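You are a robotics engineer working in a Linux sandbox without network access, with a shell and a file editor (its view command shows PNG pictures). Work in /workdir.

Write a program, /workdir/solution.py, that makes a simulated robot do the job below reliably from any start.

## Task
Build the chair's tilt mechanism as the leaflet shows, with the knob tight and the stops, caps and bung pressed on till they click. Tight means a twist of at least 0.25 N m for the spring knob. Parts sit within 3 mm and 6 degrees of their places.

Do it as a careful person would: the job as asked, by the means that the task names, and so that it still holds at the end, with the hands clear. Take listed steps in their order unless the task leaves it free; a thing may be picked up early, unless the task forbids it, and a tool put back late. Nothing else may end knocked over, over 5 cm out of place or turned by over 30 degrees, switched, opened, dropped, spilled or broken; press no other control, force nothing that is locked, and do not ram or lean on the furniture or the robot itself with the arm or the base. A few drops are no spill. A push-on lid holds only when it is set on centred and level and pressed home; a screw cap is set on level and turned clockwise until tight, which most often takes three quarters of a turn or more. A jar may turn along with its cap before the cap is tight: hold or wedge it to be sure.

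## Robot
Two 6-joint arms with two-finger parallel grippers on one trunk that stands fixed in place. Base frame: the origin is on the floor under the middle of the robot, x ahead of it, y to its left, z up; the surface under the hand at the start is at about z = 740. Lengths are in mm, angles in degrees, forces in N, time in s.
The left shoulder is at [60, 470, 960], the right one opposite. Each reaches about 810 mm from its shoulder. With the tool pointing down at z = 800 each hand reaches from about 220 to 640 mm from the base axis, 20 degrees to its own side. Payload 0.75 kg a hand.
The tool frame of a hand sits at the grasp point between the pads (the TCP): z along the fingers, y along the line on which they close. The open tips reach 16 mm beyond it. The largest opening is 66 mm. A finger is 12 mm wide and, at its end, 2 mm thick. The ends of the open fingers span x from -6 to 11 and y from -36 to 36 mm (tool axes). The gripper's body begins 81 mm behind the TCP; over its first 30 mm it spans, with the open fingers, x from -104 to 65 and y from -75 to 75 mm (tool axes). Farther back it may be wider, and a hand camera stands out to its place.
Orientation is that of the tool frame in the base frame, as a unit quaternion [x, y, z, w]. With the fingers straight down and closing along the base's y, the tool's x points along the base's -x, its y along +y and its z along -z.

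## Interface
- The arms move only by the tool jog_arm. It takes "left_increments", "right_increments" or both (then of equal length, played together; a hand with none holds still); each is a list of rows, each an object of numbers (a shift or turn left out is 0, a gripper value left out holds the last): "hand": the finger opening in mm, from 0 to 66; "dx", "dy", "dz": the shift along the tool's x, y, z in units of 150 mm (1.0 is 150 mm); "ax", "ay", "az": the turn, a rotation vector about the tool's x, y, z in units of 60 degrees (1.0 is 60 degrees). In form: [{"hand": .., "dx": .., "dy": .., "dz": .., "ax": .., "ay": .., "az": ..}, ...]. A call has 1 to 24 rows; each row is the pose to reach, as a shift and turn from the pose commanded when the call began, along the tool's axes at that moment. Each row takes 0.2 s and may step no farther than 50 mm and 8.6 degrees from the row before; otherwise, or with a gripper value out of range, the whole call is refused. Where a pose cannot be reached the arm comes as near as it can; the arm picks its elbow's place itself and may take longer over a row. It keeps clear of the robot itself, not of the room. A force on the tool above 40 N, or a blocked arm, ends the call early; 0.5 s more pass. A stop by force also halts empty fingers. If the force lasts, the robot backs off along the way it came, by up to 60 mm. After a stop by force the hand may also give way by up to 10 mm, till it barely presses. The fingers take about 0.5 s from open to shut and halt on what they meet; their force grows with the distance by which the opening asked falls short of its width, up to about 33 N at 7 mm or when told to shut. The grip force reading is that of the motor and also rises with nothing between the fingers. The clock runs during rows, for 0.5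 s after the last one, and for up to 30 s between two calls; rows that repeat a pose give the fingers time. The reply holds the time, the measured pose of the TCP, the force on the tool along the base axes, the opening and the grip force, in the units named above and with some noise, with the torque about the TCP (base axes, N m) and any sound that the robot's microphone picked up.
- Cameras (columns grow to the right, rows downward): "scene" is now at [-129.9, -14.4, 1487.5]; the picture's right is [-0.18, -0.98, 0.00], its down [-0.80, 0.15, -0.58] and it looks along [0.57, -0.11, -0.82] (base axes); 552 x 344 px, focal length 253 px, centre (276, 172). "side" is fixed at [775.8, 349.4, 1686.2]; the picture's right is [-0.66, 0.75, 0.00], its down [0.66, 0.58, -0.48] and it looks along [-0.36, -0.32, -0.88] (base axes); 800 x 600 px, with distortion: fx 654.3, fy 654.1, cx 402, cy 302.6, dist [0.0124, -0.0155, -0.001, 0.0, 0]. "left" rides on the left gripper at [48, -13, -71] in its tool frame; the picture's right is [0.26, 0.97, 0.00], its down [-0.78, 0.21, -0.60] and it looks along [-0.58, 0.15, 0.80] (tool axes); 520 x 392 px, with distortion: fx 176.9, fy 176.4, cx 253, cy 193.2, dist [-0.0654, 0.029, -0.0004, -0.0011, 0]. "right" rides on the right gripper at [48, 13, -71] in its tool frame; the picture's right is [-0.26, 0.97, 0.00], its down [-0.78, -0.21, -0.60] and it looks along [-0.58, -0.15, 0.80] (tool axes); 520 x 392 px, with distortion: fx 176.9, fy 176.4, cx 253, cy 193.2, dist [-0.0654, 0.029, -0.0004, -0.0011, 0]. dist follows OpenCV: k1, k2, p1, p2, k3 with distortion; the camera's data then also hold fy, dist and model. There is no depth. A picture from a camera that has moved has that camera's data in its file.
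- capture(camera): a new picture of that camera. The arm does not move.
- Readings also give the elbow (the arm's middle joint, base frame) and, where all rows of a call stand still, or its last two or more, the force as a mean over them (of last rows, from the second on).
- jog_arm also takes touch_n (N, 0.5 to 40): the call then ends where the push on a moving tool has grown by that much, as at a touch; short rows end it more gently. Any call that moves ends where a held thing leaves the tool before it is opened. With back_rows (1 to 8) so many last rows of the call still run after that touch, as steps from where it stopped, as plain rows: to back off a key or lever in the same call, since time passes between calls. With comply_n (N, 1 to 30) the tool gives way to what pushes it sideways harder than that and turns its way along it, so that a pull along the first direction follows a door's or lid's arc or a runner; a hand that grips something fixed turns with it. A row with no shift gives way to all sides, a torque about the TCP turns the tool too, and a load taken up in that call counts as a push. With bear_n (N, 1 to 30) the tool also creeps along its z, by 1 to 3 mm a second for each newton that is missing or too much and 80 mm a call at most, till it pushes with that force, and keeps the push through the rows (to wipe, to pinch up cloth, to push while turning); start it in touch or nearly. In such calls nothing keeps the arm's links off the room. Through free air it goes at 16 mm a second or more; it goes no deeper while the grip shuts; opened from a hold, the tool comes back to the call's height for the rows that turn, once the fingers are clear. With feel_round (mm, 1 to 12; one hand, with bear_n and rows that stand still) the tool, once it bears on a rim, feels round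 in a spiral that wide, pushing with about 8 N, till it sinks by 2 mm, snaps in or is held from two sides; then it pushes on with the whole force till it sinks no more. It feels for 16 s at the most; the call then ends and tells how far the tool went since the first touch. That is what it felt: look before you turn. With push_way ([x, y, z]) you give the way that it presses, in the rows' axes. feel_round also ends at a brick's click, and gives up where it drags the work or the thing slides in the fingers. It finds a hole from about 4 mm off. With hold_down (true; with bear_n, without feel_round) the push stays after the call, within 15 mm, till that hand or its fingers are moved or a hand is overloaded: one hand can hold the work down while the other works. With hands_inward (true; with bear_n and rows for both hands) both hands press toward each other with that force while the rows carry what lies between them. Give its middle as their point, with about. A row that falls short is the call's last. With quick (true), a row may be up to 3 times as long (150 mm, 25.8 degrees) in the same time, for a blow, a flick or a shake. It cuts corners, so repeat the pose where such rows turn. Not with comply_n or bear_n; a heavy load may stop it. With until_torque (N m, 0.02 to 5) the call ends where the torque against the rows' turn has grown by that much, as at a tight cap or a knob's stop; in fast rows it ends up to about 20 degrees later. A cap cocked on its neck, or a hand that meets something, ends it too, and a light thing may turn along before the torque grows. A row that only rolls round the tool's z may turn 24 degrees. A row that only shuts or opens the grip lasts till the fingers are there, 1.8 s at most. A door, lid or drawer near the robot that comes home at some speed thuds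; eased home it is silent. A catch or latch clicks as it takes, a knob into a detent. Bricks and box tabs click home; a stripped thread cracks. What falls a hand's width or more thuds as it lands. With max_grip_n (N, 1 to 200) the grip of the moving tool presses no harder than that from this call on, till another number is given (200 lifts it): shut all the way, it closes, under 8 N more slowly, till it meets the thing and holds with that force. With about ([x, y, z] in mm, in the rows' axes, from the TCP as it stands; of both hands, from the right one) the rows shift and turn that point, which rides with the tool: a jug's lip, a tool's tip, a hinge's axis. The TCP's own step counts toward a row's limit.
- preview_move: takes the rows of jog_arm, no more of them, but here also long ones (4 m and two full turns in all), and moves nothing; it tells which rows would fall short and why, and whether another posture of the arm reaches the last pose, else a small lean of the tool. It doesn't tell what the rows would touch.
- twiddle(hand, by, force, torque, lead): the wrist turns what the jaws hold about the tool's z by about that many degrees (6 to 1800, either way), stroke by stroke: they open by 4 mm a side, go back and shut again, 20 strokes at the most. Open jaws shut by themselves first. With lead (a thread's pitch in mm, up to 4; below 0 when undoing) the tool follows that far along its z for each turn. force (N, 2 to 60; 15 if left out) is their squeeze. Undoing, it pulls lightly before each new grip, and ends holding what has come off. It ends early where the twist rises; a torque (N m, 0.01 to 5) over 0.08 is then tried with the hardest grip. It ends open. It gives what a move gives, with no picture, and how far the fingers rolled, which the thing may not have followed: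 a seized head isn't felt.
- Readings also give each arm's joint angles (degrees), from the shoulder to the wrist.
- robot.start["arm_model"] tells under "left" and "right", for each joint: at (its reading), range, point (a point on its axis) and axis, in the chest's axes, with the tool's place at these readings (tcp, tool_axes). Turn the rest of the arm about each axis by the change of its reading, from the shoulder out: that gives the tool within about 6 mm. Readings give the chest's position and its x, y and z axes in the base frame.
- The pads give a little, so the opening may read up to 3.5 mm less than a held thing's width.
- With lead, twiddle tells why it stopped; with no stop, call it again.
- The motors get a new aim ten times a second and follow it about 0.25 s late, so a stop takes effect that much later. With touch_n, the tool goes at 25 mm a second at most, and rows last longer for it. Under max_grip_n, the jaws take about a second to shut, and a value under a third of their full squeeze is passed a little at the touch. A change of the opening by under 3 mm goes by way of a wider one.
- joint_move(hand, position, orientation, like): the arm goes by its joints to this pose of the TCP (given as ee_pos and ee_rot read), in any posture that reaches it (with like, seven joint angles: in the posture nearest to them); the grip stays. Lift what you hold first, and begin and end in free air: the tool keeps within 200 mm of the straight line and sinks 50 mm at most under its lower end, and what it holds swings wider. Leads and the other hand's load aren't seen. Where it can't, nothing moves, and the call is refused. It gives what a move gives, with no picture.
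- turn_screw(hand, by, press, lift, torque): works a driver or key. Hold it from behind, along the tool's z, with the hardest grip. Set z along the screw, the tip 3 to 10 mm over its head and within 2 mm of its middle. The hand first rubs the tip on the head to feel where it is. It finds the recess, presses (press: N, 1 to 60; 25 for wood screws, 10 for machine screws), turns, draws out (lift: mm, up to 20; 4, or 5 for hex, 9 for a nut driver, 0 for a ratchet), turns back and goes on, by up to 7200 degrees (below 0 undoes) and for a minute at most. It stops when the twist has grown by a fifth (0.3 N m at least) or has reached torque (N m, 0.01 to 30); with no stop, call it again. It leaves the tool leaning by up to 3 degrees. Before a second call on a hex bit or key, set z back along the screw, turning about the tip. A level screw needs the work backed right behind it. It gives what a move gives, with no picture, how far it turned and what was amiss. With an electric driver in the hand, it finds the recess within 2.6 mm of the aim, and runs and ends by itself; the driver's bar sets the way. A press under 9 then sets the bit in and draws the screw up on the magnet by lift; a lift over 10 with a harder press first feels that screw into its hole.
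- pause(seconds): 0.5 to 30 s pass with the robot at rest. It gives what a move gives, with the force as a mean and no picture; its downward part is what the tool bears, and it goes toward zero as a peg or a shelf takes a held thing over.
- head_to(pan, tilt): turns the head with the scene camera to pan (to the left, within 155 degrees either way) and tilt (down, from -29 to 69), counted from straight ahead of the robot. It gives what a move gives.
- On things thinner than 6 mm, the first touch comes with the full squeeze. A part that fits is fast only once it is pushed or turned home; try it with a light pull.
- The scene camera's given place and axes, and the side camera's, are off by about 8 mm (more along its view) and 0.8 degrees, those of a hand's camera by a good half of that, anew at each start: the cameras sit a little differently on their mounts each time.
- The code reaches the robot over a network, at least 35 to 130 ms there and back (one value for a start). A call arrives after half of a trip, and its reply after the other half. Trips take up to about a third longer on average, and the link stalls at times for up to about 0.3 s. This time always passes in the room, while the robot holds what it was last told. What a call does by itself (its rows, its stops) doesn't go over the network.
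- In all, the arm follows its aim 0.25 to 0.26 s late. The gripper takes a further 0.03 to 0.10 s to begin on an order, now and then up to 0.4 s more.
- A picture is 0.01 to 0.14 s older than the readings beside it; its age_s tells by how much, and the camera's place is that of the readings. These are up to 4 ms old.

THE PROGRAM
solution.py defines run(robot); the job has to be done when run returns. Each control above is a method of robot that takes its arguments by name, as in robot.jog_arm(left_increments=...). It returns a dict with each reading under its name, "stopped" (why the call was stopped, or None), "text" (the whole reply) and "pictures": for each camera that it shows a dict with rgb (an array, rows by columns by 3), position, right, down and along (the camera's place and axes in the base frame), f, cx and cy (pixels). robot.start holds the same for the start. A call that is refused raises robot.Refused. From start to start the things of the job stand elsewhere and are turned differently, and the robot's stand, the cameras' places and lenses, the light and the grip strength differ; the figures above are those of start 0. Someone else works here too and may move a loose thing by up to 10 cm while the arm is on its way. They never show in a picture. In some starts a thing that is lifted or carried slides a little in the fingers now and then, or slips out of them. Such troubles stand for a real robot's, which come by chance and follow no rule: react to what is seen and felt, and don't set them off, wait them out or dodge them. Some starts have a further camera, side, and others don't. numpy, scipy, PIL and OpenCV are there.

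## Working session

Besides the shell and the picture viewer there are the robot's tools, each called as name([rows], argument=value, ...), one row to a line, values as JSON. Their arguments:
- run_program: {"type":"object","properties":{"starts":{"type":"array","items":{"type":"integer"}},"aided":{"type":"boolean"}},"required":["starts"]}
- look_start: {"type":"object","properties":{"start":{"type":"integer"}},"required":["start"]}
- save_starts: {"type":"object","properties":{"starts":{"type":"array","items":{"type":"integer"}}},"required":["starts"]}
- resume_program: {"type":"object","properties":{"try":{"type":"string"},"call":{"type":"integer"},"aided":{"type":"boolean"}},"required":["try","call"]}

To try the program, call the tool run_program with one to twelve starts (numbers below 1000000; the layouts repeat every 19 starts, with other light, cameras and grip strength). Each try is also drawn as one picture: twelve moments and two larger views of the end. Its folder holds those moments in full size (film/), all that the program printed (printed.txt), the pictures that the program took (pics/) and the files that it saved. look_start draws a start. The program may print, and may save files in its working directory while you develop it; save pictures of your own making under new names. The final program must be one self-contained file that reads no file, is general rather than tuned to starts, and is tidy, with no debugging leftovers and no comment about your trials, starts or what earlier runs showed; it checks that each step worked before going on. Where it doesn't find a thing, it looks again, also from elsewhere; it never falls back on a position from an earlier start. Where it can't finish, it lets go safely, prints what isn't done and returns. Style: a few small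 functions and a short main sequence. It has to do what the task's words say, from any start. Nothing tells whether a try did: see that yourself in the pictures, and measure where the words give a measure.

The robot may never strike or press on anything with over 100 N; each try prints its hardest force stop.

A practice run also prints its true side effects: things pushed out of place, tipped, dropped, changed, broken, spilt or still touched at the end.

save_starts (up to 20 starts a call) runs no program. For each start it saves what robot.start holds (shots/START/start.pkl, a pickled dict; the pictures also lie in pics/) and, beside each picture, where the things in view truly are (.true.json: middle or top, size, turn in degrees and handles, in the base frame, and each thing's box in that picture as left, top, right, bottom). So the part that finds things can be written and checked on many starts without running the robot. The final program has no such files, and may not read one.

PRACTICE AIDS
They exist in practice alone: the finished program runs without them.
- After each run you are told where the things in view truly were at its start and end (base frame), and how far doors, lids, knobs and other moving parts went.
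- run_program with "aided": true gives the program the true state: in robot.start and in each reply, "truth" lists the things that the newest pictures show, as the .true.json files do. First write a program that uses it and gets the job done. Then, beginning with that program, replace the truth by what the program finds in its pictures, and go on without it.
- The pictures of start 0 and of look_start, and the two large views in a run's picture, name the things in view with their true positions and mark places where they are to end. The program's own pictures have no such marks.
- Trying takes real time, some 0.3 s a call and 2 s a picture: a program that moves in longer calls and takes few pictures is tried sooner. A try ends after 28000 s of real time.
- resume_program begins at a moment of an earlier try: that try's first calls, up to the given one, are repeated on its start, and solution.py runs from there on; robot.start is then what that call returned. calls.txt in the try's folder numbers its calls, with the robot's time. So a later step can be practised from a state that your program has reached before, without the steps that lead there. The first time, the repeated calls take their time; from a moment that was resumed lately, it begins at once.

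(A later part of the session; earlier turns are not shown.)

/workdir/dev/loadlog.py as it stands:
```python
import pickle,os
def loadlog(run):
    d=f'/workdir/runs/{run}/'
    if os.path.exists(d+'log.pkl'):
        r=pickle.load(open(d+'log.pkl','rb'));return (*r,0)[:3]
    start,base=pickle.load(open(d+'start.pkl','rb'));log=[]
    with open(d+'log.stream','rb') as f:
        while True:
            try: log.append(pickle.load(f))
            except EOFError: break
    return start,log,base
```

run_program(starts=[76,78,80,82,83,85,86,87,88,89,92,93], aided=true)

```text
start 76: the program ran to its end; ended at 1625 s after 1033 calls; force stops 0; side effects: none; picture: runs/045_start76/film.png
truly, at the start (base frame, mm): cheek plate middle [520.0, -39.0, 786.0], turned 151.0 degrees; socket rocker middle [615.0, 270.0, 785.0], turned 0.0 degrees; pivot bush middle [445.0, 248.0, 776.0], turned 90.0 degrees; pivot bush middle [414.0, -308.0, 776.0], turned 88.0 degrees; pivot pin middle [337.0, -375.0, 776.0], turned -25.0 degrees; paddle lever middle [370.0, 270.0, 776.0], turned -52.0 degrees; spring seat middle [489.0, -307.0, 766.0], turned -92.0 degrees; tension spring middle [324.0, -524.0, 755.0], turned -177.0 degrees; thrust washer middle [485.0, -449.0, 764.0], turned -92.0 degrees; tilt stop middle [496.0, 266.0, 758.0], turned 14.0 degrees; tilt stop middle [424.0, 177.0, 758.0], turned -50.0 degrees; tilt stop middle [530.0, 132.0, 746.0], turned -143.0 degrees; pin cap middle [445.0, 331.0, 776.0], turned 8.0 degrees; lever cap middle [411.0, -394.0, 776.0], turned 61.0 degrees; spring knob middle [570.0, -261.0, 764.0], turned 2.0 degrees; socket bung middle [435.0, -251.0, 752.0], turned -88.0 degrees
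truly, at the end (base frame, mm): cheek plate middle [380.0, -88.0, 786.0], turned -92.0 degrees; socket rocker middle [388.0, -89.0, 781.0], turned -91.0 degrees; pivot bush middle [372.0, -45.0, 770.0], turned 85.0 degrees; pivot bush middle [369.0, -131.0, 770.0], turned -43.0 degrees; pivot pin middle [371.0, -90.0, 770.0], turned 101.0 degrees; paddle lever middle [321.0, -32.0, 769.0], turned -86.0 degrees; spring seat middle [425.0, -90.0, 770.0], turned 58.0 degrees; tension spring middle [324.0, -524.0, 755.0], turned -177.0 degrees; thrust washer middle [484.0, -449.0, 764.0], turned -92.0 degrees; tilt stop middle [470.0, -104.0, 750.0], turned -168.0 degrees; tilt stop middle [309.0, -67.0, 750.0], turned 98.0 degrees; tilt stop middle [308.0, -105.0, 750.0], turned -145.0 degrees; pin cap middle [373.0, -25.0, 769.0], turned 46.0 degrees; lever cap middle [318.0, -127.0, 771.0], turned -138.0 degrees; spring knob middle [570.0, -261.0, 764.0], turned 2.0 degrees; socket bung middle [435.0, -251.0, 752.0], turned -88.0 degrees
Trouble: the spring is not to be found
Trouble: the spring is not to be found
Trouble: the spring is not to be found
Trouble: the spring is not to be found
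Stopped the spring is not to be found
fitted 11 []

start 78: the program ran to its end; ended at 888 s after 539 calls; force stops 1, the hardest at 40 N; side effects: none; picture: runs/045_start78/film.png
truly, at the start (base frame, mm): cheek plate middle [433.0, -100.0, 786.0], turned -80.0 degrees; socket rocker middle [565.0, 220.0, 785.0], turned 0.0 degrees; pivot bush middle [395.0, 198.0, 776.0], turned 90.0 degrees; pivot bush middle [395.0, -363.0, 776.0], turned 90.0 degrees; pivot pin middle [320.0, -432.0, 776.0], turned -26.0 degrees; paddle lever middle [320.0, 220.0, 776.0], turned -52.0 degrees; spring seat middle [470.0, -360.0, 766.0], turned -90.0 degrees; tension spring middle [552.0, -525.0, 774.0], turned -176.0 degrees; thrust washer middle [470.0, -502.0, 764.0], turned -90.0 degrees; tilt stop middle [432.0, 386.0, 746.0], turned -178.0 degrees; tilt stop middle [589.0, -75.0, 746.0], turned -127.0 degrees; tilt stop middle [632.0, 178.0, 746.0], turned -106.0 degrees; pin cap middle [395.0, 281.0, 776.0], turned 8.0 degrees; lever cap middle [395.0, -449.0, 776.0], turned 64.0 degrees; spring knob middle [563.0, -409.0, 768.0], turned 111.0 degrees; socket bung middle [315.0, -310.0, 752.0], turned -77.0 degrees
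truly, at the end (base frame, mm): cheek plate middle [368.0, -123.0, 786.0], turned -83.0 degrees; socket rocker middle [604.0, 268.0, 778.0], turned 0.0 degrees; pivot bush middle [392.0, 198.0, 776.0], turned 90.0 degrees; pivot bush middle [395.0, -363.0, 776.0], turned 90.0 degrees; pivot pin middle [320.0, -432.0, 776.0], turned -26.0 degrees; paddle lever middle [318.0, 221.0, 776.0], turned -79.0 degrees; spring seat middle [470.0, -360.0, 766.0], turned -90.0 degrees; tension spring middle [552.0, -525.0, 774.0], turned -176.0 degrees; thrust washer middle [470.0, -502.0, 764.0], turned -90.0 degrees; tilt stop middle [299.0, -150.0, 750.0], turned -11.0 degrees; tilt stop middle [295.0, -113.0, 750.0], turned 88.0 degrees; tilt stop middle [632.0, 174.0, 746.0], turned -99.0 degrees; pin cap middle [393.0, 281.0, 776.0], turned -90.0 degrees; lever cap middle [395.0, -449.0, 776.0], turned 64.0 degrees; spring knob middle [563.0, -409.0, 768.0], turned 111.0 degrees; socket bung middle [441.0, -278.0, 752.0], turned -77.0 degrees
Trouble: the left arm was stopped: stopped in row 7 (left hand): the force on the tool passed its limit at 40 N (the readings are from after the stop); the commanded pose is now the measured one
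Trouble: the stop is not to be found
Trouble: the stop is not to be found
Trouble: the stop is not to be found
Trouble: the stop is not to be found
Trouble: the stop is not to be found
Stopped the stop is not to be found
fitted 2 []

start 80: the program ran to its end; ended at 275 s after 138 calls; force stops 0; side effects: none; picture: runs/045_start80/film.png
truly, at the start (base frame, mm): cheek plate middle [362.0, -168.0, 786.0], turned 84.0 degrees; socket rocker middle [517.0, 269.0, 785.0], turned -3.0 degrees; pivot bush middle [346.0, 258.0, 776.0], turned 86.0 degrees; pivot bush middle [345.0, -313.0, 776.0], turned 90.0 degrees; pivot pin middle [270.0, -383.0, 776.0], turned -26.0 degrees; paddle lever middle [272.0, 284.0, 776.0], turned -55.0 degrees; spring seat middle [420.0, -310.0, 766.0], turned -90.0 degrees; tension spring middle [538.0, -204.0, 762.0], turned -95.0 degrees; thrust washer middle [420.0, -452.0, 764.0], turned -90.0 degrees; tilt stop middle [436.0, 120.0, 746.0], turned -118.0 degrees; tilt stop middle [479.0, 425.0, 749.0], turned 105.0 degrees; tilt stop middle [466.0, 28.0, 746.0], turned -127.0 degrees; pin cap middle [351.0, 341.0, 776.0], turned 5.0 degrees; lever cap middle [345.0, -399.0, 776.0], turned 64.0 degrees; spring knob middle [523.0, -465.0, 768.0], turned -132.0 degrees; socket bung middle [531.0, -285.0, 764.0], turned 122.0 degrees
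truly, at the end (base frame, mm): cheek plate middle [350.0, -68.0, 786.0], turned 30.0 degrees; socket rocker middle [517.0, 269.0, 785.0], turned -3.0 degrees; pivot bush middle [346.0, 258.0, 776.0], turned 86.0 degrees; pivot bush middle [345.0, -313.0, 776.0], turned 90.0 degrees; pivot pin middle [270.0, -383.0, 776.0], turned -26.0 degrees; paddle lever middle [272.0, 284.0, 776.0], turned -55.0 degrees; spring seat middle [420.0, -310.0, 766.0], turned -90.0 degrees; tension spring middle [538.0, -204.0, 762.0], turned -95.0 degrees; thrust washer middle [420.0, -452.0, 764.0], turned -90.0 degrees; tilt stop middle [436.0, 120.0, 746.0], turned -118.0 degrees; tilt stop middle [479.0, 425.0, 749.0], turned 105.0 degrees; tilt stop middle [380.0, 127.0, 746.0], turned -28.0 degrees; pin cap middle [351.0, 341.0, 776.0], turned 5.0 degrees; lever cap middle [345.0, -399.0, 776.0], turned 64.0 degrees; spring knob middle [523.0, -465.0, 768.0], turned -132.0 degrees; socket bung middle [531.0, -285.0, 764.0], turned 122.0 degrees
Trouble: the plate is not to be seen
Trouble: the plate is not to be seen
Trouble: the plate is not to be seen
Trouble: the plate is not to be seen
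Stopped the plate is not to be seen
fitted 0 []

start 82: the program ran to its end; ended at 1629 s after 1022 calls; force stops 0; side effects: none; picture: runs/045_start82/film.png
truly, at the start (base frame, mm): cheek plate middle [389.0, -43.0, 786.0], turned -179.0 degrees; socket rocker middle [565.0, 383.0, 785.0], turned 11.0 degrees; pivot bush middle [403.0, 329.0, 776.0], turned 101.0 degrees; pivot bush middle [395.0, -263.0, 776.0], turned 90.0 degrees; pivot pin middle [320.0, -333.0, 776.0], turned -25.0 degrees; paddle lever middle [325.0, 336.0, 776.0], turned -41.0 degrees; spring seat middle [470.0, -260.0, 766.0], turned -90.0 degrees; tension spring middle [618.0, -351.0, 762.0], turned 25.0 degrees; thrust washer middle [470.0, -402.0, 764.0], turned -90.0 degrees; tilt stop middle [503.0, 115.0, 746.0], turned 114.0 degrees; tilt stop middle [568.0, 118.0, 746.0], turned -68.0 degrees; tilt stop middle [591.0, 31.0, 746.0], turned -103.0 degrees; pin cap middle [387.0, 410.0, 776.0], turned 19.0 degrees; lever cap middle [395.0, -349.0, 776.0], turned 63.0 degrees; spring knob middle [413.0, -465.0, 756.0], turned 23.0 degrees; socket bung middle [568.0, -454.0, 752.0], turned 65.0 degrees
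truly, at the end (base frame, mm): cheek plate middle [358.0, -64.0, 786.0], turned -94.0 degrees; socket rocker middle [365.0, -65.0, 781.0], turned -92.0 degrees; pivot bush middle [351.0, -21.0, 770.0], turned 97.0 degrees; pivot bush middle [346.0, -106.0, 770.0], turned 7.0 degrees; pivot pin middle [348.0, -66.0, 769.0], turned 54.0 degrees; paddle lever middle [299.0, -6.0, 769.0], turned -90.0 degrees; spring seat middle [403.0, -68.0, 770.0], turned 86.0 degrees; tension spring middle [404.0, -67.0, 792.0], turned 170.0 degrees; thrust washer middle [404.0, -68.0, 816.0], turned -18.0 degrees; tilt stop middle [288.0, -40.0, 750.0], turned 174.0 degrees; tilt stop middle [447.0, -82.0, 750.0], turned -160.0 degrees; tilt stop middle [285.0, -78.0, 750.0], turned 160.0 degrees; pin cap middle [352.0, 0.0, 769.0], turned 176.0 degrees; lever cap middle [294.0, -101.0, 771.0], turned -147.0 degrees; spring knob middle [404.0, -67.0, 835.0], turned 64.0 degrees; socket bung middle [296.0, -62.0, 807.0], turned -64.0 degrees
Trouble: the left arm was stopped: out of reach
Trouble: the right arm was stopped: stopped in row 6 (right hand): the held thing left the tool; the commanded pose is now the measured one
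fitted 15 []

start 83: the program ran to its end; ended at 1864 s after 1229 calls; force stops 0; side effects: none; picture: runs/045_start83/film.png
truly, at the start (base frame, mm): cheek plate middle [420.0, -124.0, 786.0], turned -97.0 degrees; socket rocker middle [595.0, 330.0, 785.0], turned -14.0 degrees; pivot bush middle [425.0, 350.0, 776.0], turned 76.0 degrees; pivot bush middle [395.0, -263.0, 776.0], turned 90.0 degrees; pivot pin middle [320.0, -332.0, 776.0], turned -25.0 degrees; paddle lever middle [357.0, 390.0, 776.0], turned -66.0 degrees; spring seat middle [470.0, -260.0, 766.0], turned -90.0 degrees; tension spring middle [574.0, -145.0, 762.0], turned -77.0 degrees; thrust washer middle [470.0, -402.0, 764.0], turned -90.0 degrees; tilt stop middle [457.0, 127.0, 746.0], turned -165.0 degrees; tilt stop middle [554.0, 160.0, 746.0], turned -78.0 degrees; tilt stop middle [271.0, 191.0, 746.0], turned -156.0 degrees; pin cap middle [445.0, 431.0, 776.0], turned -6.0 degrees; lever cap middle [395.0, -349.0, 776.0], turned 63.0 degrees; spring knob middle [486.0, -464.0, 756.0], turned -162.0 degrees; socket bung middle [412.0, -449.0, 752.0], turned 49.0 degrees
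truly, at the end (base frame, mm): cheek plate middle [344.0, -60.0, 786.0], turned -97.0 degrees; socket rocker middle [351.0, -61.0, 781.0], turned -96.0 degrees; pivot bush middle [339.0, -17.0, 770.0], turned 77.0 degrees; pivot bush middle [329.0, -102.0, 770.0], turned 174.0 degrees; pivot pin middle [334.0, -61.0, 769.0], turned 77.0 degrees; paddle lever middle [289.0, 1.0, 769.0], turned -94.0 degrees; spring seat middle [389.0, -67.0, 770.0], turned -68.0 degrees; tension spring middle [389.0, -67.0, 792.0], turned -10.0 degrees; thrust washer middle [390.0, -66.0, 816.0], turned 128.0 degrees; tilt stop middle [432.0, -83.0, 750.0], turned -22.0 degrees; tilt stop middle [334.0, 119.0, 746.0], turned -43.0 degrees; tilt stop middle [275.0, -33.0, 750.0], turned -124.0 degrees; pin cap middle [341.0, 4.0, 769.0], turned 166.0 degrees; lever cap middle [278.0, -94.0, 771.0], turned 177.0 degrees; spring knob middle [389.0, -66.0, 835.0], turned -151.0 degrees; socket bung middle [282.0, -55.0, 807.0], turned -167.0 degrees
Trouble: the stop does not go in
Trouble: the stop does not go in
Trouble: the right arm was stopped: out of reach
fitted 15 []

start 85: the program ran to its end; ended at 2137 s after 1325 calls; force stops 0; side effects: none; picture: runs/045_start85/film.png
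truly, at the start (base frame, mm): cheek plate middle [532.0, -7.0, 786.0], turned 67.0 degrees; socket rocker middle [607.0, 258.0, 785.0], turned -5.0 degrees; pivot bush middle [435.0, 251.0, 776.0], turned 85.0 degrees; pivot bush middle [445.0, -313.0, 776.0], turned 90.0 degrees; pivot pin middle [370.0, -383.0, 776.0], turned -24.0 degrees; paddle lever middle [363.0, 280.0, 776.0], turned -57.0 degrees; spring seat middle [520.0, -310.0, 766.0], turned -90.0 degrees; tension spring middle [693.0, -394.0, 755.0], turned -88.0 degrees; thrust washer middle [520.0, -452.0, 764.0], turned -90.0 degrees; tilt stop middle [711.0, 256.0, 746.0], turned 78.0 degrees; tilt stop middle [462.0, 215.0, 758.0], turned -91.0 degrees; tilt stop middle [341.0, -113.0, 746.0], turned -57.0 degrees; pin cap middle [443.0, 334.0, 776.0], turned 3.0 degrees; lever cap middle [445.0, -399.0, 776.0], turned 63.0 degrees; spring knob middle [404.0, -224.0, 756.0], turned 51.0 degrees; socket bung middle [613.0, -285.0, 764.0], turned 100.0 degrees
truly, at the end (base frame, mm): cheek plate middle [399.0, -112.0, 786.0], turned -91.0 degrees; socket rocker middle [407.0, -112.0, 781.0], turned -90.0 degrees; pivot bush middle [390.0, -69.0, 770.0], turned 26.0 degrees; pivot bush middle [389.0, -155.0, 770.0], turned 2.0 degrees; pivot pin middle [390.0, -114.0, 769.0], turned 100.0 degrees; paddle lever middle [339.0, -55.0, 769.0], turned -88.0 degrees; spring seat middle [445.0, -113.0, 770.0], turned 103.0 degrees; tension spring middle [444.0, -114.0, 792.0], turned -31.0 degrees; thrust washer middle [446.0, -113.0, 816.0], turned 89.0 degrees; tilt stop middle [489.0, -126.0, 750.0], turned 107.0 degrees; tilt stop middle [328.0, -91.0, 750.0], turned 13.0 degrees; tilt stop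 middle [327.0, -129.0, 750.0], turned 150.0 degrees; pin cap middle [391.0, -48.0, 769.0], turned 34.0 degrees; lever cap middle [337.0, -151.0, 771.0], turned -41.0 degrees; spring knob middle [445.0, -113.0, 835.0], turned 159.0 degrees; socket bung middle [633.0, -353.0, 764.0], turned -1.0 degrees
Trouble: the stop was not gripped well
Trouble: the bung cannot be brought to its place
Trouble: the bung cannot be brought to its place
Trouble: the bung cannot be brought to its place
Trouble: the right arm was stopped: stopped in row 20 (right hand): the held thing left the tool; the commanded pose is now the measured one
Stopped the right arm was stopped: stopped in row 20 (right hand): the held thing left the tool; the commanded pose is now the measured one
Trouble on leaving: the right arm was stopped: stopped in row 1 (right hand): the held thing left the tool; the commanded pose is now the measured one
fitted 14 []

start 86: the program ran to its end; ended at 2188 s after 1343 calls; force stops 0; side effects: none; picture: runs/045_start86/film.png
truly, at the start (base frame, mm): cheek plate middle [416.0, -83.0, 786.0], turned 106.0 degrees; socket rocker middle [534.0, 342.0, 785.0], turned 0.0 degrees; pivot bush middle [364.0, 321.0, 776.0], turned 90.0 degrees; pivot bush middle [395.0, -263.0, 776.0], turned 90.0 degrees; pivot pin middle [320.0, -332.0, 776.0], turned -21.0 degrees; paddle lever middle [289.0, 343.0, 776.0], turned -53.0 degrees; spring seat middle [470.0, -260.0, 766.0], turned -90.0 degrees; tension spring middle [342.0, -231.0, 774.0], turned -81.0 degrees; thrust washer middle [470.0, -402.0, 764.0], turned -90.0 degrees; tilt stop middle [340.0, 96.0, 746.0], turned 69.0 degrees; tilt stop middle [592.0, 180.0, 746.0], turned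 141.0 degrees; tilt stop middle [298.0, 173.0, 746.0], turned -119.0 degrees; pin cap middle [364.0, 404.0, 776.0], turned 8.0 degrees; lever cap middle [395.0, -349.0, 776.0], turned 62.0 degrees; spring knob middle [371.0, -467.0, 756.0], turned -77.0 degrees; socket bung middle [583.0, -82.0, 752.0], turned 110.0 degrees
truly, at the end (base frame, mm): cheek plate middle [340.0, -59.0, 786.0], turned -92.0 degrees; socket rocker middle [346.0, -59.0, 781.0], turned -90.0 degrees; pivot bush middle [331.0, -16.0, 770.0], turned 65.0 degrees; pivot bush middle [329.0, -102.0, 770.0], turned -1.0 degrees; pivot pin middle [330.0, -61.0, 769.0], turned -37.0 degrees; paddle lever middle [278.0, -3.0, 769.0], turned -88.0 degrees; spring seat middle [386.0, -60.0, 770.0], turned -76.0 degrees; tension spring middle [386.0, -60.0, 792.0], turned 143.0 degrees; thrust washer middle [386.0, -60.0, 816.0], turned -106.0 degrees; tilt stop middle [268.0, -38.0, 750.0], turned 53.0 degrees; tilt stop middle [429.0, -74.0, 750.0], turned 32.0 degrees; tilt stop middle [267.0, -76.0, 750.0], turned -2.0 degrees; pin cap middle [331.0, 4.0, 769.0], turned -178.0 degrees; lever cap middle [277.0, -98.0, 771.0], turned -170.0 degrees; spring knob middle [386.0, -60.0, 835.0], turned -16.0 degrees; socket bung middle [349.0, 90.0, 752.0], turned 125.0 degrees
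Trouble: the right arm was stopped: out of reach
Trouble: the bung cannot be brought to its place
Trouble: the bung cannot be brought to its place
Trouble: the bung cannot be brought to its place
Trouble: the bung cannot be brought to its place
Stopped the bung cannot be brought to its place
fitted 14 []

start 87: the program ran to its end; ended at 2057 s after 1429 calls; force stops 0; side effects: none; picture: runs/045_start87/film.png
truly, at the start (base frame, mm): cheek plate middle [508.0, -50.0, 786.0], turned -105.0 degrees; socket rocker middle [603.0, 284.0, 785.0], turned 1.0 degrees; pivot bush middle [434.0, 259.0, 776.0], turned 91.0 degrees; pivot bush middle [445.0, -313.0, 776.0], turned 90.0 degrees; pivot pin middle [370.0, -382.0, 776.0], turned -25.0 degrees; paddle lever middle [358.0, 279.0, 776.0], turned -51.0 degrees; spring seat middle [520.0, -310.0, 766.0], turned -90.0 degrees; tension spring middle [348.0, -161.0, 762.0], turned 134.0 degrees; thrust washer middle [520.0, -452.0, 764.0], turned -90.0 degrees; tilt stop middle [411.0, 119.0, 746.0], turned 93.0 degrees; tilt stop middle [465.0, 203.0, 758.0], turned -102.0 degrees; tilt stop middle [482.0, 129.0, 746.0], turned 29.0 degrees; pin cap middle [432.0, 342.0, 776.0], turned 9.0 degrees; lever cap middle [445.0, -399.0, 776.0], turned 63.0 degrees; spring knob middle [574.0, -238.0, 756.0], turned 67.0 degrees; socket bung middle [674.0, -365.0, 752.0], turned -88.0 degrees
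truly, at the end (base frame, mm): cheek plate middle [385.0, -139.0, 786.0], turned -103.0 degrees; socket rocker middle [392.0, -141.0, 781.0], turned -102.0 degrees; pivot bush middle [385.0, -95.0, 770.0], turned 80.0 degrees; pivot bush middle [366.0, -178.0, 770.0], turned 158.0 degrees; pivot pin middle [375.0, -138.0, 769.0], turned 53.0 degrees; paddle lever middle [337.0, -72.0, 769.0], turned -101.0 degrees; spring seat middle [430.0, -149.0, 770.0], turned 47.0 degrees; tension spring middle [430.0, -149.0, 792.0], turned -173.0 degrees; thrust washer middle [430.0, -149.0, 816.0], turned 137.0 degrees; tilt stop middle [319.0, -104.0, 750.0], turned -24.0 degrees; tilt stop middle [470.0, -171.0, 750.0], turned -131.0 degrees; tilt stop middle [311.0, -141.0, 750.0], turned -116.0 degrees; pin cap middle [390.0, -74.0, 769.0], turned -2.0 degrees; lever cap middle [316.0, -165.0, 771.0], turned -138.0 degrees; spring knob middle [430.0, -149.0, 835.0], turned 149.0 degrees; socket bung middle [325.0, -126.0, 807.0], turned -146.0 degrees
Trouble: the knob does not get tight
Trouble: the knob does not get tight
Trouble: the knob does not get tight
fitted 15 []

start 88: the program ran to its end; ended at 1429 s after 956 calls; force stops 0; side effects: none; picture: runs/045_start88/film.png
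truly, at the start (base frame, mm): cheek plate middle [379.0, -93.0, 786.0], turned -86.0 degrees; socket rocker middle [519.0, 291.0, 785.0], turned -1.0 degrees; pivot bush middle [348.0, 270.0, 776.0], turned 89.0 degrees; pivot bush middle [345.0, -313.0, 776.0], turned 90.0 degrees; pivot pin middle [270.0, -383.0, 776.0], turned -25.0 degrees; paddle lever middle [274.0, 293.0, 776.0], turned -53.0 degrees; spring seat middle [420.0, -310.0, 766.0], turned -90.0 degrees; tension spring middle [455.0, -518.0, 762.0], turned 151.0 degrees; thrust washer middle [420.0, -452.0, 764.0], turned -90.0 degrees; tilt stop middle [440.0, 113.0, 746.0], turned 147.0 degrees; tilt stop middle [306.0, 308.0, 758.0], turned 54.0 degrees; tilt stop middle [548.0, -110.0, 746.0], turned 100.0 degrees; pin cap middle [349.0, 353.0, 776.0], turned 8.0 degrees; lever cap middle [345.0, -399.0, 776.0], turned 63.0 degrees; spring knob middle [590.0, -366.0, 756.0], turned -141.0 degrees; socket bung middle [317.0, -235.0, 752.0], turned 57.0 degrees
truly, at the end (base frame, mm): cheek plate middle [374.0, -76.0, 786.0], turned -88.0 degrees; socket rocker middle [382.0, -75.0, 781.0], turned -86.0 degrees; pivot bush middle [362.0, -33.0, 770.0], turned 127.0 degrees; pivot bush middle [367.0, -119.0, 770.0], turned 2.0 degrees; pivot pin middle [365.0, -78.0, 769.0], turned 81.0 degrees; paddle lever middle [310.0, -24.0, 769.0], turned -85.0 degrees; spring seat middle [420.0, -74.0, 770.0], turned 93.0 degrees; tension spring middle [420.0, -75.0, 792.0], turned 3.0 degrees; thrust washer middle [420.0, -74.0, 816.0], turned 3.0 degrees; tilt stop middle [302.0, -60.0, 750.0], turned 179.0 degrees; tilt stop middle [465.0, -84.0, 750.0], turned -154.0 degrees; tilt stop middle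 [303.0, -98.0, 750.0], turned -166.0 degrees; pin cap middle [361.0, -13.0, 769.0], turned 4.0 degrees; lever cap middle [315.0, -119.0, 771.0], turned -125.0 degrees; spring knob middle [420.0, -74.0, 835.0], turned 120.0 degrees; socket bung middle [313.0, -80.0, 807.0], turned 1.0 degrees
fitted 15 []

start 89: the program ran to its end; ended at 1639 s after 1097 calls; force stops 0; side effects: none; picture: runs/045_start89/film.png
truly, at the start (base frame, mm): cheek plate middle [516.0, -8.0, 786.0], turned 1.0 degrees; socket rocker middle [559.0, 299.0, 785.0], turned -3.0 degrees; pivot bush middle [388.0, 286.0, 776.0], turned 87.0 degrees; pivot bush middle [395.0, -263.0, 776.0], turned 90.0 degrees; pivot pin middle [320.0, -333.0, 776.0], turned -25.0 degrees; paddle lever middle [315.0, 312.0, 776.0], turned -55.0 degrees; spring seat middle [470.0, -260.0, 766.0], turned -90.0 degrees; tension spring middle [375.0, -180.0, 762.0], turned -137.0 degrees; thrust washer middle [470.0, -402.0, 764.0], turned -90.0 degrees; tilt stop middle [362.0, 333.0, 758.0], turned -64.0 degrees; tilt stop middle [330.0, 496.0, 746.0], turned -94.0 degrees; tilt stop middle [332.0, -22.0, 746.0], turned 136.0 degrees; pin cap middle [393.0, 369.0, 776.0], turned 5.0 degrees; lever cap middle [395.0, -349.0, 776.0], turned 63.0 degrees; spring knob middle [473.0, -475.0, 756.0], turned 48.0 degrees; socket bung middle [350.0, -85.0, 752.0], turned -123.0 degrees
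truly, at the end (base frame, mm): cheek plate middle [361.0, -63.0, 786.0], turned -83.0 degrees; socket rocker middle [368.0, -62.0, 781.0], turned -82.0 degrees; pivot bush middle [346.0, -22.0, 770.0], turned 94.0 degrees; pivot bush middle [357.0, -107.0, 770.0], turned 73.0 degrees; pivot pin middle [352.0, -66.0, 769.0], turned 118.0 degrees; paddle lever middle [293.0, -16.0, 769.0], turned -77.0 degrees; spring seat middle [406.0, -57.0, 770.0], turned -109.0 degrees; tension spring middle [335.0, -211.0, 755.0], turned -30.0 degrees; thrust washer middle [476.0, -411.0, 764.0], turned -87.0 degrees; tilt stop middle [292.0, -91.0, 750.0], turned 79.0 degrees; tilt stop middle [452.0, -64.0, 750.0], turned 6.0 degrees; tilt stop middle [287.0, -53.0, 750.0], turned 81.0 degrees; pin cap middle [343.0, -2.0, 769.0], turned -180.0 degrees; lever cap middle [305.0, -111.0, 771.0], turned -120.0 degrees; spring knob middle [473.0, -475.0, 756.0], turned 48.0 degrees; socket bung middle [529.0, -313.0, 768.0], turned 154.0 degrees
Trouble: the right arm was stopped: stopped in row 10 (right hand): the held thing left the tool; the commanded pose is now the measured one
Trouble: the bung was not gripped well
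Trouble: the spring is not to be found
Trouble: the spring is not to be found
Trouble: the spring is not to be found
Trouble: the spring is not to be found
Stopped the spring is not to be found
fitted 11 []

start 92: the program ran to its end; ended at 2053 s after 1319 calls; force stops 0; side effects: none; picture: runs/045_start92/film.png
truly, at the start (base frame, mm): cheek plate middle [426.0, -62.0, 786.0], turned 178.0 degrees; socket rocker middle [558.0, 242.0, 785.0], turned -9.0 degrees; pivot bush middle [386.0, 246.0, 776.0], turned 81.0 degrees; pivot bush middle [381.0, -304.0, 776.0], turned 89.0 degrees; pivot pin middle [305.0, -372.0, 776.0], turned -27.0 degrees; paddle lever middle [315.0, 279.0, 776.0], turned -61.0 degrees; spring seat middle [456.0, -303.0, 766.0], turned -91.0 degrees; tension spring middle [524.0, -528.0, 762.0], turned 5.0 degrees; thrust washer middle [453.0, -445.0, 764.0], turned -91.0 degrees; tilt stop middle [292.0, 46.0, 746.0], turned -53.0 degrees; tilt stop middle [570.0, -22.0, 746.0], turned 149.0 degrees; tilt stop middle [577.0, -137.0, 746.0], turned -125.0 degrees; pin cap middle [399.0, 328.0, 776.0], turned 0.0 degrees; lever cap middle [379.0, -390.0, 776.0], turned 62.0 degrees; spring knob middle [592.0, -462.0, 766.0], turned 96.0 degrees; socket bung middle [585.0, -329.0, 764.0], turned -112.0 degrees
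truly, at the end (base frame, mm): cheek plate middle [373.0, -81.0, 786.0], turned -93.0 degrees; socket rocker middle [381.0, -82.0, 781.0], turned -92.0 degrees; pivot bush middle [365.0, -38.0, 770.0], turned 155.0 degrees; pivot bush middle [362.0, -124.0, 770.0], turned 3.0 degrees; pivot pin middle [364.0, -83.0, 769.0], turned 103.0 degrees; paddle lever middle [314.0, -24.0, 769.0], turned -90.0 degrees; spring seat middle [419.0, -84.0, 770.0], turned 177.0 degrees; tension spring middle [420.0, -84.0, 792.0], turned 122.0 degrees; thrust washer middle [419.0, -84.0, 816.0], turned -168.0 degrees; tilt stop middle [302.0, -59.0, 750.0], turned -133.0 degrees; tilt stop middle [463.0, -97.0, 750.0], turned -168.0 degrees; tilt stop middle [300.0, -97.0, 750.0], turned -81.0 degrees; pin cap middle [366.0, -17.0, 769.0], turned 12.0 degrees; lever cap middle [310.0, -119.0, 771.0], turned -151.0 degrees; spring knob middle [419.0, -83.0, 835.0], turned -35.0 degrees; socket bung middle [516.0, -344.0, 764.0], turned 24.0 degrees
Trouble: the bung cannot be brought to its place
Trouble: the bung cannot be brought to its place
Trouble: the bung cannot be brought to its place
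Trouble: the bung cannot be brought to its place
Stopped the bung cannot be brought to its place
fitted 14 []

start 93: the program ran to its end; ended at 230 s after 125 calls; force stops 1, the hardest at 40 N; side effects: none; picture: runs/045_start93/film.png
truly, at the start (base frame, mm): cheek plate middle [476.0, -82.0, 786.0], turned 90.0 degrees; socket rocker middle [565.0, 320.0, 785.0], turned 0.0 degrees; pivot bush middle [395.0, 298.0, 776.0], turned 90.0 degrees; pivot bush middle [395.0, -263.0, 776.0], turned 90.0 degrees; pivot pin middle [320.0, -333.0, 776.0], turned -25.0 degrees; paddle lever middle [320.0, 320.0, 776.0], turned -52.0 degrees; spring seat middle [470.0, -260.0, 766.0], turned -90.0 degrees; tension spring middle [440.0, -192.0, 762.0], turned -94.0 degrees; thrust washer middle [470.0, -402.0, 764.0], turned -90.0 degrees; tilt stop middle [410.0, 471.0, 746.0], turned -30.0 degrees; tilt stop middle [656.0, 347.0, 746.0], turned -67.0 degrees; tilt stop middle [596.0, 190.0, 749.0], turned 177.0 degrees; pin cap middle [395.0, 381.0, 776.0], turned 8.0 degrees; lever cap middle [395.0, -349.0, 776.0], turned 63.0 degrees; spring knob middle [657.0, -347.0, 756.0], turned -36.0 degrees; socket bung middle [388.0, -462.0, 756.0], turned -142.0 degrees
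truly, at the end (base frame, mm): cheek plate middle [329.0, -53.0, 786.0], turned -6.0 degrees; socket rocker middle [565.0, 320.0, 785.0], turned 0.0 degrees; pivot bush middle [395.0, 298.0, 776.0], turned 90.0 degrees; pivot bush middle [395.0, -263.0, 776.0], turned 90.0 degrees; pivot pin middle [320.0, -332.0, 776.0], turned -24.0 degrees; paddle lever middle [320.0, 320.0, 776.0], turned -52.0 degrees; spring seat middle [470.0, -260.0, 766.0], turned -90.0 degrees; tension spring middle [530.0, -320.0, 774.0], turned -68.0 degrees; thrust washer middle [470.0, -402.0, 764.0], turned -90.0 degrees; tilt stop middle [410.0, 471.0, 746.0], turned -30.0 degrees; tilt stop middle [656.0, 347.0, 746.0], turned -67.0 degrees; tilt stop middle [596.0, 190.0, 749.0], turned 177.0 degrees; pin cap middle [395.0, 381.0, 776.0], turned 8.0 degrees; lever cap middle [395.0, -349.0, 776.0], turned 63.0 degrees; spring knob middle [657.0, -347.0, 756.0], turned -36.0 degrees; socket bung middle [388.0, -462.0, 756.0], turned -142.0 degrees
Trouble: the right arm was stopped: stopped in row 13 (right hand): the force on the tool passed its limit at 40 N (the readings are from after the stop); the commanded pose is now the measured one
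Trouble: the plate is not to be seen
Trouble: the plate is not to be seen
Trouble: the plate is not to be seen
Stopped the plate is not to be seen
fitted 0 []
```

```bash
cd /workdir; cat tmp/o.py; for s in 80 93; do echo "=========== $s"; grep -v "^  land\|^   errors" runs/045_start$s/out.txt | cut -c1-170 | tail -32; done
```

```text
"""o.py RUN [from step] [to step] [level]"""
import sys,re
lo=int(sys.argv[2]) if len(sys.argv)>2 else -1;hi=int(sys.argv[3]) if len(sys.argv)>3 else 99;lv=int(sys.argv[4]) if len(sys.argv)>4 else 0
k=-1;line=''
for l in open(f'/workdir/runs/{sys.argv[1]}/out.txt'):
    l=re.sub(r'array\(|\)|np\.\w+\(','',l.rstrip());l=re.sub(r'(\d)\.(?=[ \],])',r'\1',l);l=re.sub(r'(\.\d\d)\d+',r'\1',l);l=re.sub(r'\s+',' ',l).replace('[ ','[').replace(' ]',']').replace('-0 ','0 ').replace('-0]','0]').strip()
    if l.startswith('====='):
        k=int(l.split()[1])
        if 'secure' in l or 'survey' in l: continue
    if not lo<=k<=hi or l.startswith('CHECK'): continue
    w=l.split()[0] if l else ''
    if w=='land' and lv<3: continue
    if re.match(r'u\d+$|L$',w):
        if lv>=1: line+=' '+w+re.sub(r' \[\] #\d+','',l[len(w):]).replace(' [','[',1)
        elif w=='L': line+='L'
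        else: line+='u'
        continue
    if lv<2 and (l.startswith(('plate [','held ','first ','second ','grasp ','plate at','seated','true ')) ): continue
    if line: print('   ',line);line=''
    print(l[:190])
if line: print('   ',line)
=========== 80
plate at [361.9 -76.7] -171
spin right -183 90 190.49707674061938
   plate [ 1.6  0.5 -0.2  0.7 -0.3 -0. ] 357 372
   plate [-0.3  7.  -1.3  0.7  0.2 -0.6] 61 334
   plate [20.9  8.1 -1.1  1.  -0.2  1.4] 98 350
   plate [-37.2 -19.7   0.2  -0.3  -0.2 -29.7] 35 370
TROUBLE the plate is not to be seen #129
CHECKPOINT 129  cpu 30 mb 378 07:18
===== 0 fit_part #129
plate at [380.4 -71.9] -28
drag right [-38.2, -10.0, 13.0, -90.0, 0.0] [-16.5   6.5   0. ] 8.4
   plate [10.2  5.7  2.4 -0.  -0.2 -5.2] 44 370
   plate [17.9 10.9 -0.5  0.1  0.1  2.1] 131 383
   plate [17.9 10.9 -0.5  0.1  0.1  2.1] 131 383
TROUBLE the plate is not to be seen #132
CHECKPOINT 132  cpu 32 mb 378 07:18
===== 0 fit_part #132
plate at [380.4 -71.9] -28
drag right [-38.2, -10.0, 13.0, -90.0, 0.0] [-16.5   6.5   0. ] 8.4
   plate [-0.  10.4  0.7 -0.1  0.1  2.1] 85 360
   plate [17.6 10.9 -0.   0.1  0.2  2.1] 137 400
   plate [17.5 10.9 -0.   0.1  0.1  2.1] 135 400
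TROUBLE the plate is not to be seen #134
CHECKPOINT 134  cpu 34 mb 378 07:19
===== 0 fit_part #134
plate at [380.4 -71.9] -28
drag right [-38.2, -10.0, 13.0, -90.0, 0.0] [-16.5   6.5   0. ] 8.4
   plate [10.1  6.1  2.   0.  -0.2 -5.1] 47 367
   plate [17.9 10.7 -0.6  0.1  0.   2.1] 133 384
   plate [ 39.4   6.6   0.3  -0.1  -0.1 -15.3] 19 331
TROUBLE the plate is not to be seen #136
CHECKPOINT 136  cpu 35 mb 378 07:19
=========== 93
   first [-0.4 -0.  -0.2] [-0.4 -0.  -0.2 -0.6 -0.  -0.2] [147 156] [0.7]
   second [ 1.3  0.5 -2.2 -0.1  0.7  0.3] [284 320] [0.7]
   true [ 0.8 -3.9 -1.3] tilt 0 2
   grasp [ 0.9  0.3  0.2 -0.1  0.2 -0.1] 30.3
spin right -189 90 193.694423258053
   plate [ 1.4 -0.6  0.4  0.5 -0.6  0.2] 340 353
TROUBLE the right arm was stopped: stopped in row 13 (right hand): the force on the tool passed its limit at 40 N (the readings are from after the stop); the commanded po
CHECKPOINT 116  cpu 33 mb 226 07:18
===== 0 fit_part #116
plate at [353.8 -53.4] -177
spin right -189 90 193.68889172030876
   plate [-8.3 -5.5  0.1 -0.  -0.  -3.4] 10 329
   plate [ -7.7 -23.3   0.6   0.1  -0.1   7. ] 26 324
   plate [ 62.4 -71.2  -0.1  -0.   -0.    4.7] 16 327
TROUBLE the plate is not to be seen #119
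CHECKPOINT 119  cpu 34 mb 342 07:18
===== 0 fit_part #119
plate at [353.8 -53.4] -177
spin right -189 90 193.68889172030876
   plate [-9.8 -8.3 -0.   0.   0.  -0.2] 8 335
   plate [ 25.3 -24.5   0.2   0.1   0.1 -17.4] 30 366
   plate [ 64.  -71.3  -0.3  -0.1   0.    6.4] 25 325
TROUBLE the plate is not to be seen #121
CHECKPOINT 121  cpu 34 mb 342 07:18
===== 0 fit_part #121
plate at [353.8 -53.4] -177
spin right -189 90 193.68889172030876
   plate [-1.5 -5.8 -0.1 -0.1 -0.1  1.1] 14 341
   plate [-22.9 -26.7  -0.1  -0.   -0.   -2.3] 26 323
   plate [ 30.7 -69.5   0.1   0.   -0.  -29.4] 22 309
TROUBLE the plate is not to be seen #123
CHECKPOINT 123  cpu 35 mb 343 07:18
```

```bash
cd /workdir; cat tmp/calls.py; python tmp/o.py 045_start80 -1 0 2 | head -40; python tmp/calls.py 045_start80 108 130 "cheek plate"; python tmp/calls.py 045_start93 102 119 "cheek plate"
```

```text
import sys,pickle,numpy as np
sys.path.insert(0,'/workdir/src')
sys.path.append('/workdir/dev')
from loadlog import loadlog
np.set_printoptions(precision=1,suppress=True,linewidth=200)
def extra(reply):
    return [l for l in reply['text'].split('\n') if l and not l.startswith(('left_', 'right_', 'chest', 'head pan', 'time_s', 'left joints', 'right joints', 'stops so far'))]
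st,log,base=loadlog(sys.argv[1])
a,b=int(sys.argv[2]),int(sys.argv[3])
for i in range(a,b+1):
    n,k,o=log[i-1-base]
    if n=='capture':
        print(i,'capture',k['camera'],[(t['name'],t['centre']) for t in o.get('truth',[]) if len(sys.argv)>4 and sys.argv[4] in t['name']]);continue
    h='left' if 'left_increments' in k else 'right'
    rows=k.get(h+'_increments',[{}])
    print(i,o['time_s'],h[0],len(rows),rows[0].get('hand',''),np.array(o[h+'_ee_pos']),'gap',o[h+'_finger_gap'],'F',np.array(o[h+'_ft_force']),[l[:90] for l in extra(o)])
93 97 99 98 97 96 94 98 100 96 96 93 96
errors [0.5 0.6 0.4 0.6 0.5 0.4] [1.6 2.6 2.2 2.9 1.2 1.2]
93 97 99 97 97 96 94 98 100 96 96 93 96
errors [0.5 0.6 0.4 0.6 0.5 0.4] [1.7 2.6 2.2 2.9 1.2 1.1]
detect rocker 0.72(520 306 0.34(523 330 0.32(519 280
detect lever 0.73(262 182 0.04(507 -278 0.08(523 -293
detect pin 0.79(270 -317 0.64(273 -328 0.60(271 -301
detect seat 0.63(418 -313 0.08(402 -297 0.15(248 -356
detect washer 0.91(417 -454 0.19(331 -319 0.22(338 265
detect bush 0.82(343 -303 0.67(346 245 0.15(275 192 0.27(267 223
detect pin cap 0.88(350 330 0.30(521 -281 0.13(530 -272
detect lever cap 0.81(341 -393
detect knob 0.86(520 -468 0.86(520 -468 0.84(508 -458
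detect spring 0.67(536 -207 0.21(535 -196 0.23(527 -208
detect bung 0.83(530 -288 0.83(529 -288 0.76(528 -290
detect stop 0.80(438 117 0.78(466 25 0.72(486 425 0.44(265 -423 0.10(266 -392
edge 177.5 site [365 -70] trays [[392.5, 275], [387.5, -382.5]]
===== 0 fit_part #59
plate at [361.7 -170.1] -174
inspect stop left (0, -20, 75 [466.6 25.6 747] 0.81 ([465.5, 25.8, 740.3, 0.2, -0.5, 0], 0.42
true [-0.6 -2.2 0.3] tilt 0 1
laying 0 left [380 125 740] 6.4
take stop left 6.4 [465.4 25.8 746.3] [-6 1.6 18.3 175 -23 23]
first [-0.4 0.4 -0.2] [-0.4 0.4 -0.2 0.3 -0.1 0] [76 78] [0.8]
second [0 -0.2 0.5 0.3 0 0] [154 154] [0.8]
true [-0.9 -1.9 0.6] tilt 0 1
grasp [1.2 1.3 0.2 -0.3 0.1 -0.4] 16.8
drag right [-38.2, -10.0, 13.0, -90.0, 0.0] [-6.6 101.2 0] 8.4
plate [-1.3 1.1 -0.7 0.5 1.1 -0.1] 331 344
plate [-0.9 0.3 -0.5 0.5 1.1 0] 277 293
plate at [360.5 -78.4] -172
spin right -184 90 190.52
plate [8.9 1.4 -0.9 0.7 0.1 5.3] 43 374
plate [30.6 -40.5 0.2 0 0 -12.4] 12 348
plate [75.1 -67.2 -1.1 0.6 -0.2 0] 310 319
plate at [437.1 -12.8] -172
drag right [-38.2, -10.0, 13.0, -90.0, 0.0] [-82 -55.8 0] 9.0
plate [-2.2 0.2 -1.5 0.5 1.1 0.1] 296 311
plate [-0.7 -1.6 -0.3 0.5 1 -0.2] 265 272
plate at [361.9 -76.7] -171
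108 214.5 r 1 0.0 [434.8 -44.3 765.2] gap 14.0 F [0.8 1.3 4.6] []
109 217.3 r 11  [ 362.8 -104.8  766.1] gap 14.0 F [10.4  8.6 -6.4] []
110 218.5 r 3  [ 361.1 -105.4  766.2] gap 14.0 F [ 7.8  5.  -9.6] []
111 219.7 r 3  [ 358.5 -105.7  766.2] gap 14.0 F [ 1.8 -1.7 -1.9] []
112 220.7 r 1 36.0 [ 354.4 -102.1  766.3] gap 36.0 F [ 1.1 -0.5 -0.8] []
113 223.6 r 11  [ 350.3 -100.8  847.2] gap 36.0 F [ 0.6  0.5 -4.5] []
114 capture right [('cheek plate', [362.0, -73.0, 786.0])]
115 228.7 r 20 36.0 [363.8 -76.  911.5] gap 36.0 F [-6.5 -7.8 -1.1] []
116 230.9 r 8 36.0 [368.9 -68.  865.4] gap 36.0 F [0.8 1.7 2.6] []
117 capture right [('cheek plate', [362.0, -73.0, 786.0])]
118 232.3 r 3 12.0 [369.8 -66.4 810.8] gap 12.0 F [2.7 1.4 2.6] []
119 234.1 r 6  [368.  -68.6 761.7] gap 12.0 F [-2.8 -4.8  1.9] []
120 235.2 r 2  [370.  -66.1 762.6] gap 12.0 F [ 2.8  4.  -3.3] []
121 236.4 r 1 66.0 [370.3 -65.4 763.4] gap 66.0 F [ 4.3  6.3 -4.3] []
122 238.6 r 8  [369.4 -64.2 768.5] gap 66.0 F [ 7.3  5.8 -5.8] []
123 240.8 r 8  [371.5 -66.1 772.8] gap 66.0 F [1.5 2.5 1.1] []
124 243.0 r 8  [378.2 -73.8 769.5] gap 65.4 F [5.5 0.4 5.8] []
125 245.2 r 8  [364.9 -71.1 766.1] gap 66.0 F [-0.7 -4.3  4.9] []
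126 246.7 r 4  [368.  -71.2 766. ] gap 66.0 F [-1.7  1.2  4. ] []
127 247.7 r 1 12.0 [379.5 -79.6 765.9] gap 13.3 F [ 1.3 -3.5  1.8] []
128 250.9 r 13  [375.3 -78.1 866.9] gap 12.5 F [ 0.2 -0.5 -4.2] []
129 capture right [('cheek plate', [350.0, -68.0, 786.0])]
130 257.6 r 20 50.0 [355.3 -39.8 912.6] gap 49.5 F [-6.3 -9.6 -0.8] []
102 183.1 r 7  [ 532.6 -313.3  833.2] gap 42.3 F [ 3.7  0.6 -3.5] []
103 187.5 r 19 36.0 [357.8 -50.8 862. ] gap 36.3 F [1.6 1.2 2.3] []
104 capture right [('cheek plate', [352.0, -50.0, 786.0])]
105 188.9 r 3 12.0 [363.3 -47.2 808.4] gap 12.3 F [0.8 2.3 2.5] []
106 189.9 r 2 12.0 [362.7 -47.  808.1] gap 12.3 F [ 5.7  9.3 -2.3] []
107 190.9 r 2 12.0 [361.4 -46.7 808.6] gap 12.3 F [ 6.3  7.9 -2.9] []
108 192.7 r 6  [362.4 -45.8 766.4] gap 12.3 F [0.2 0.5 2.6] []
109 193.8 r 1 66.0 [362.5 -46.3 765.5] gap 65.4 F [1.2 1.1 1.8] []
110 196.0 r 8  [360.6 -45.1 765.7] gap 66.0 F [3.5 6.7 2.8] []
111 198.4 r 9  [361.6 -45.9 770.6] gap 66.0 F [ 1.9  4.  -0.3] []
112 200.8 r 9  [369.9 -56.7 769.6] gap 65.4 F [ 1.  -2.8  2.2] []
113 203.0 r 8  [370.5 -58.7 767.2] gap 65.1 F [ 3.7 -0.9  4.6] []
114 204.4 r 4  [368.4 -52.4 768.9] gap 64.8 F [2.8 1.9 3.2] []
115 205.6 r 1 12.0 [374.5 -58.6 767.5] gap 17.1 F [6.6 1.7 6.3] []
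116 208.7 r 13  [363.2 -72.  803.3] gap 14.1 F [ 3.3  1.8 -2.6] ['stopped in row 13 (right hand): the force on the tool passed its limit at 40 N (the readin']
117 213.6 r 20 36.0 [359.1 -54.8 909.6] gap 36.3 F [ 0.2 -1.6 -3.3] []
118 216.5 r 12 36.0 [359.1 -46.9 862. ] gap 36.3 F [1.2 1.5 2.3] []
119 capture right [('cheek plate', [329.0, -53.0, 786.0])]
```

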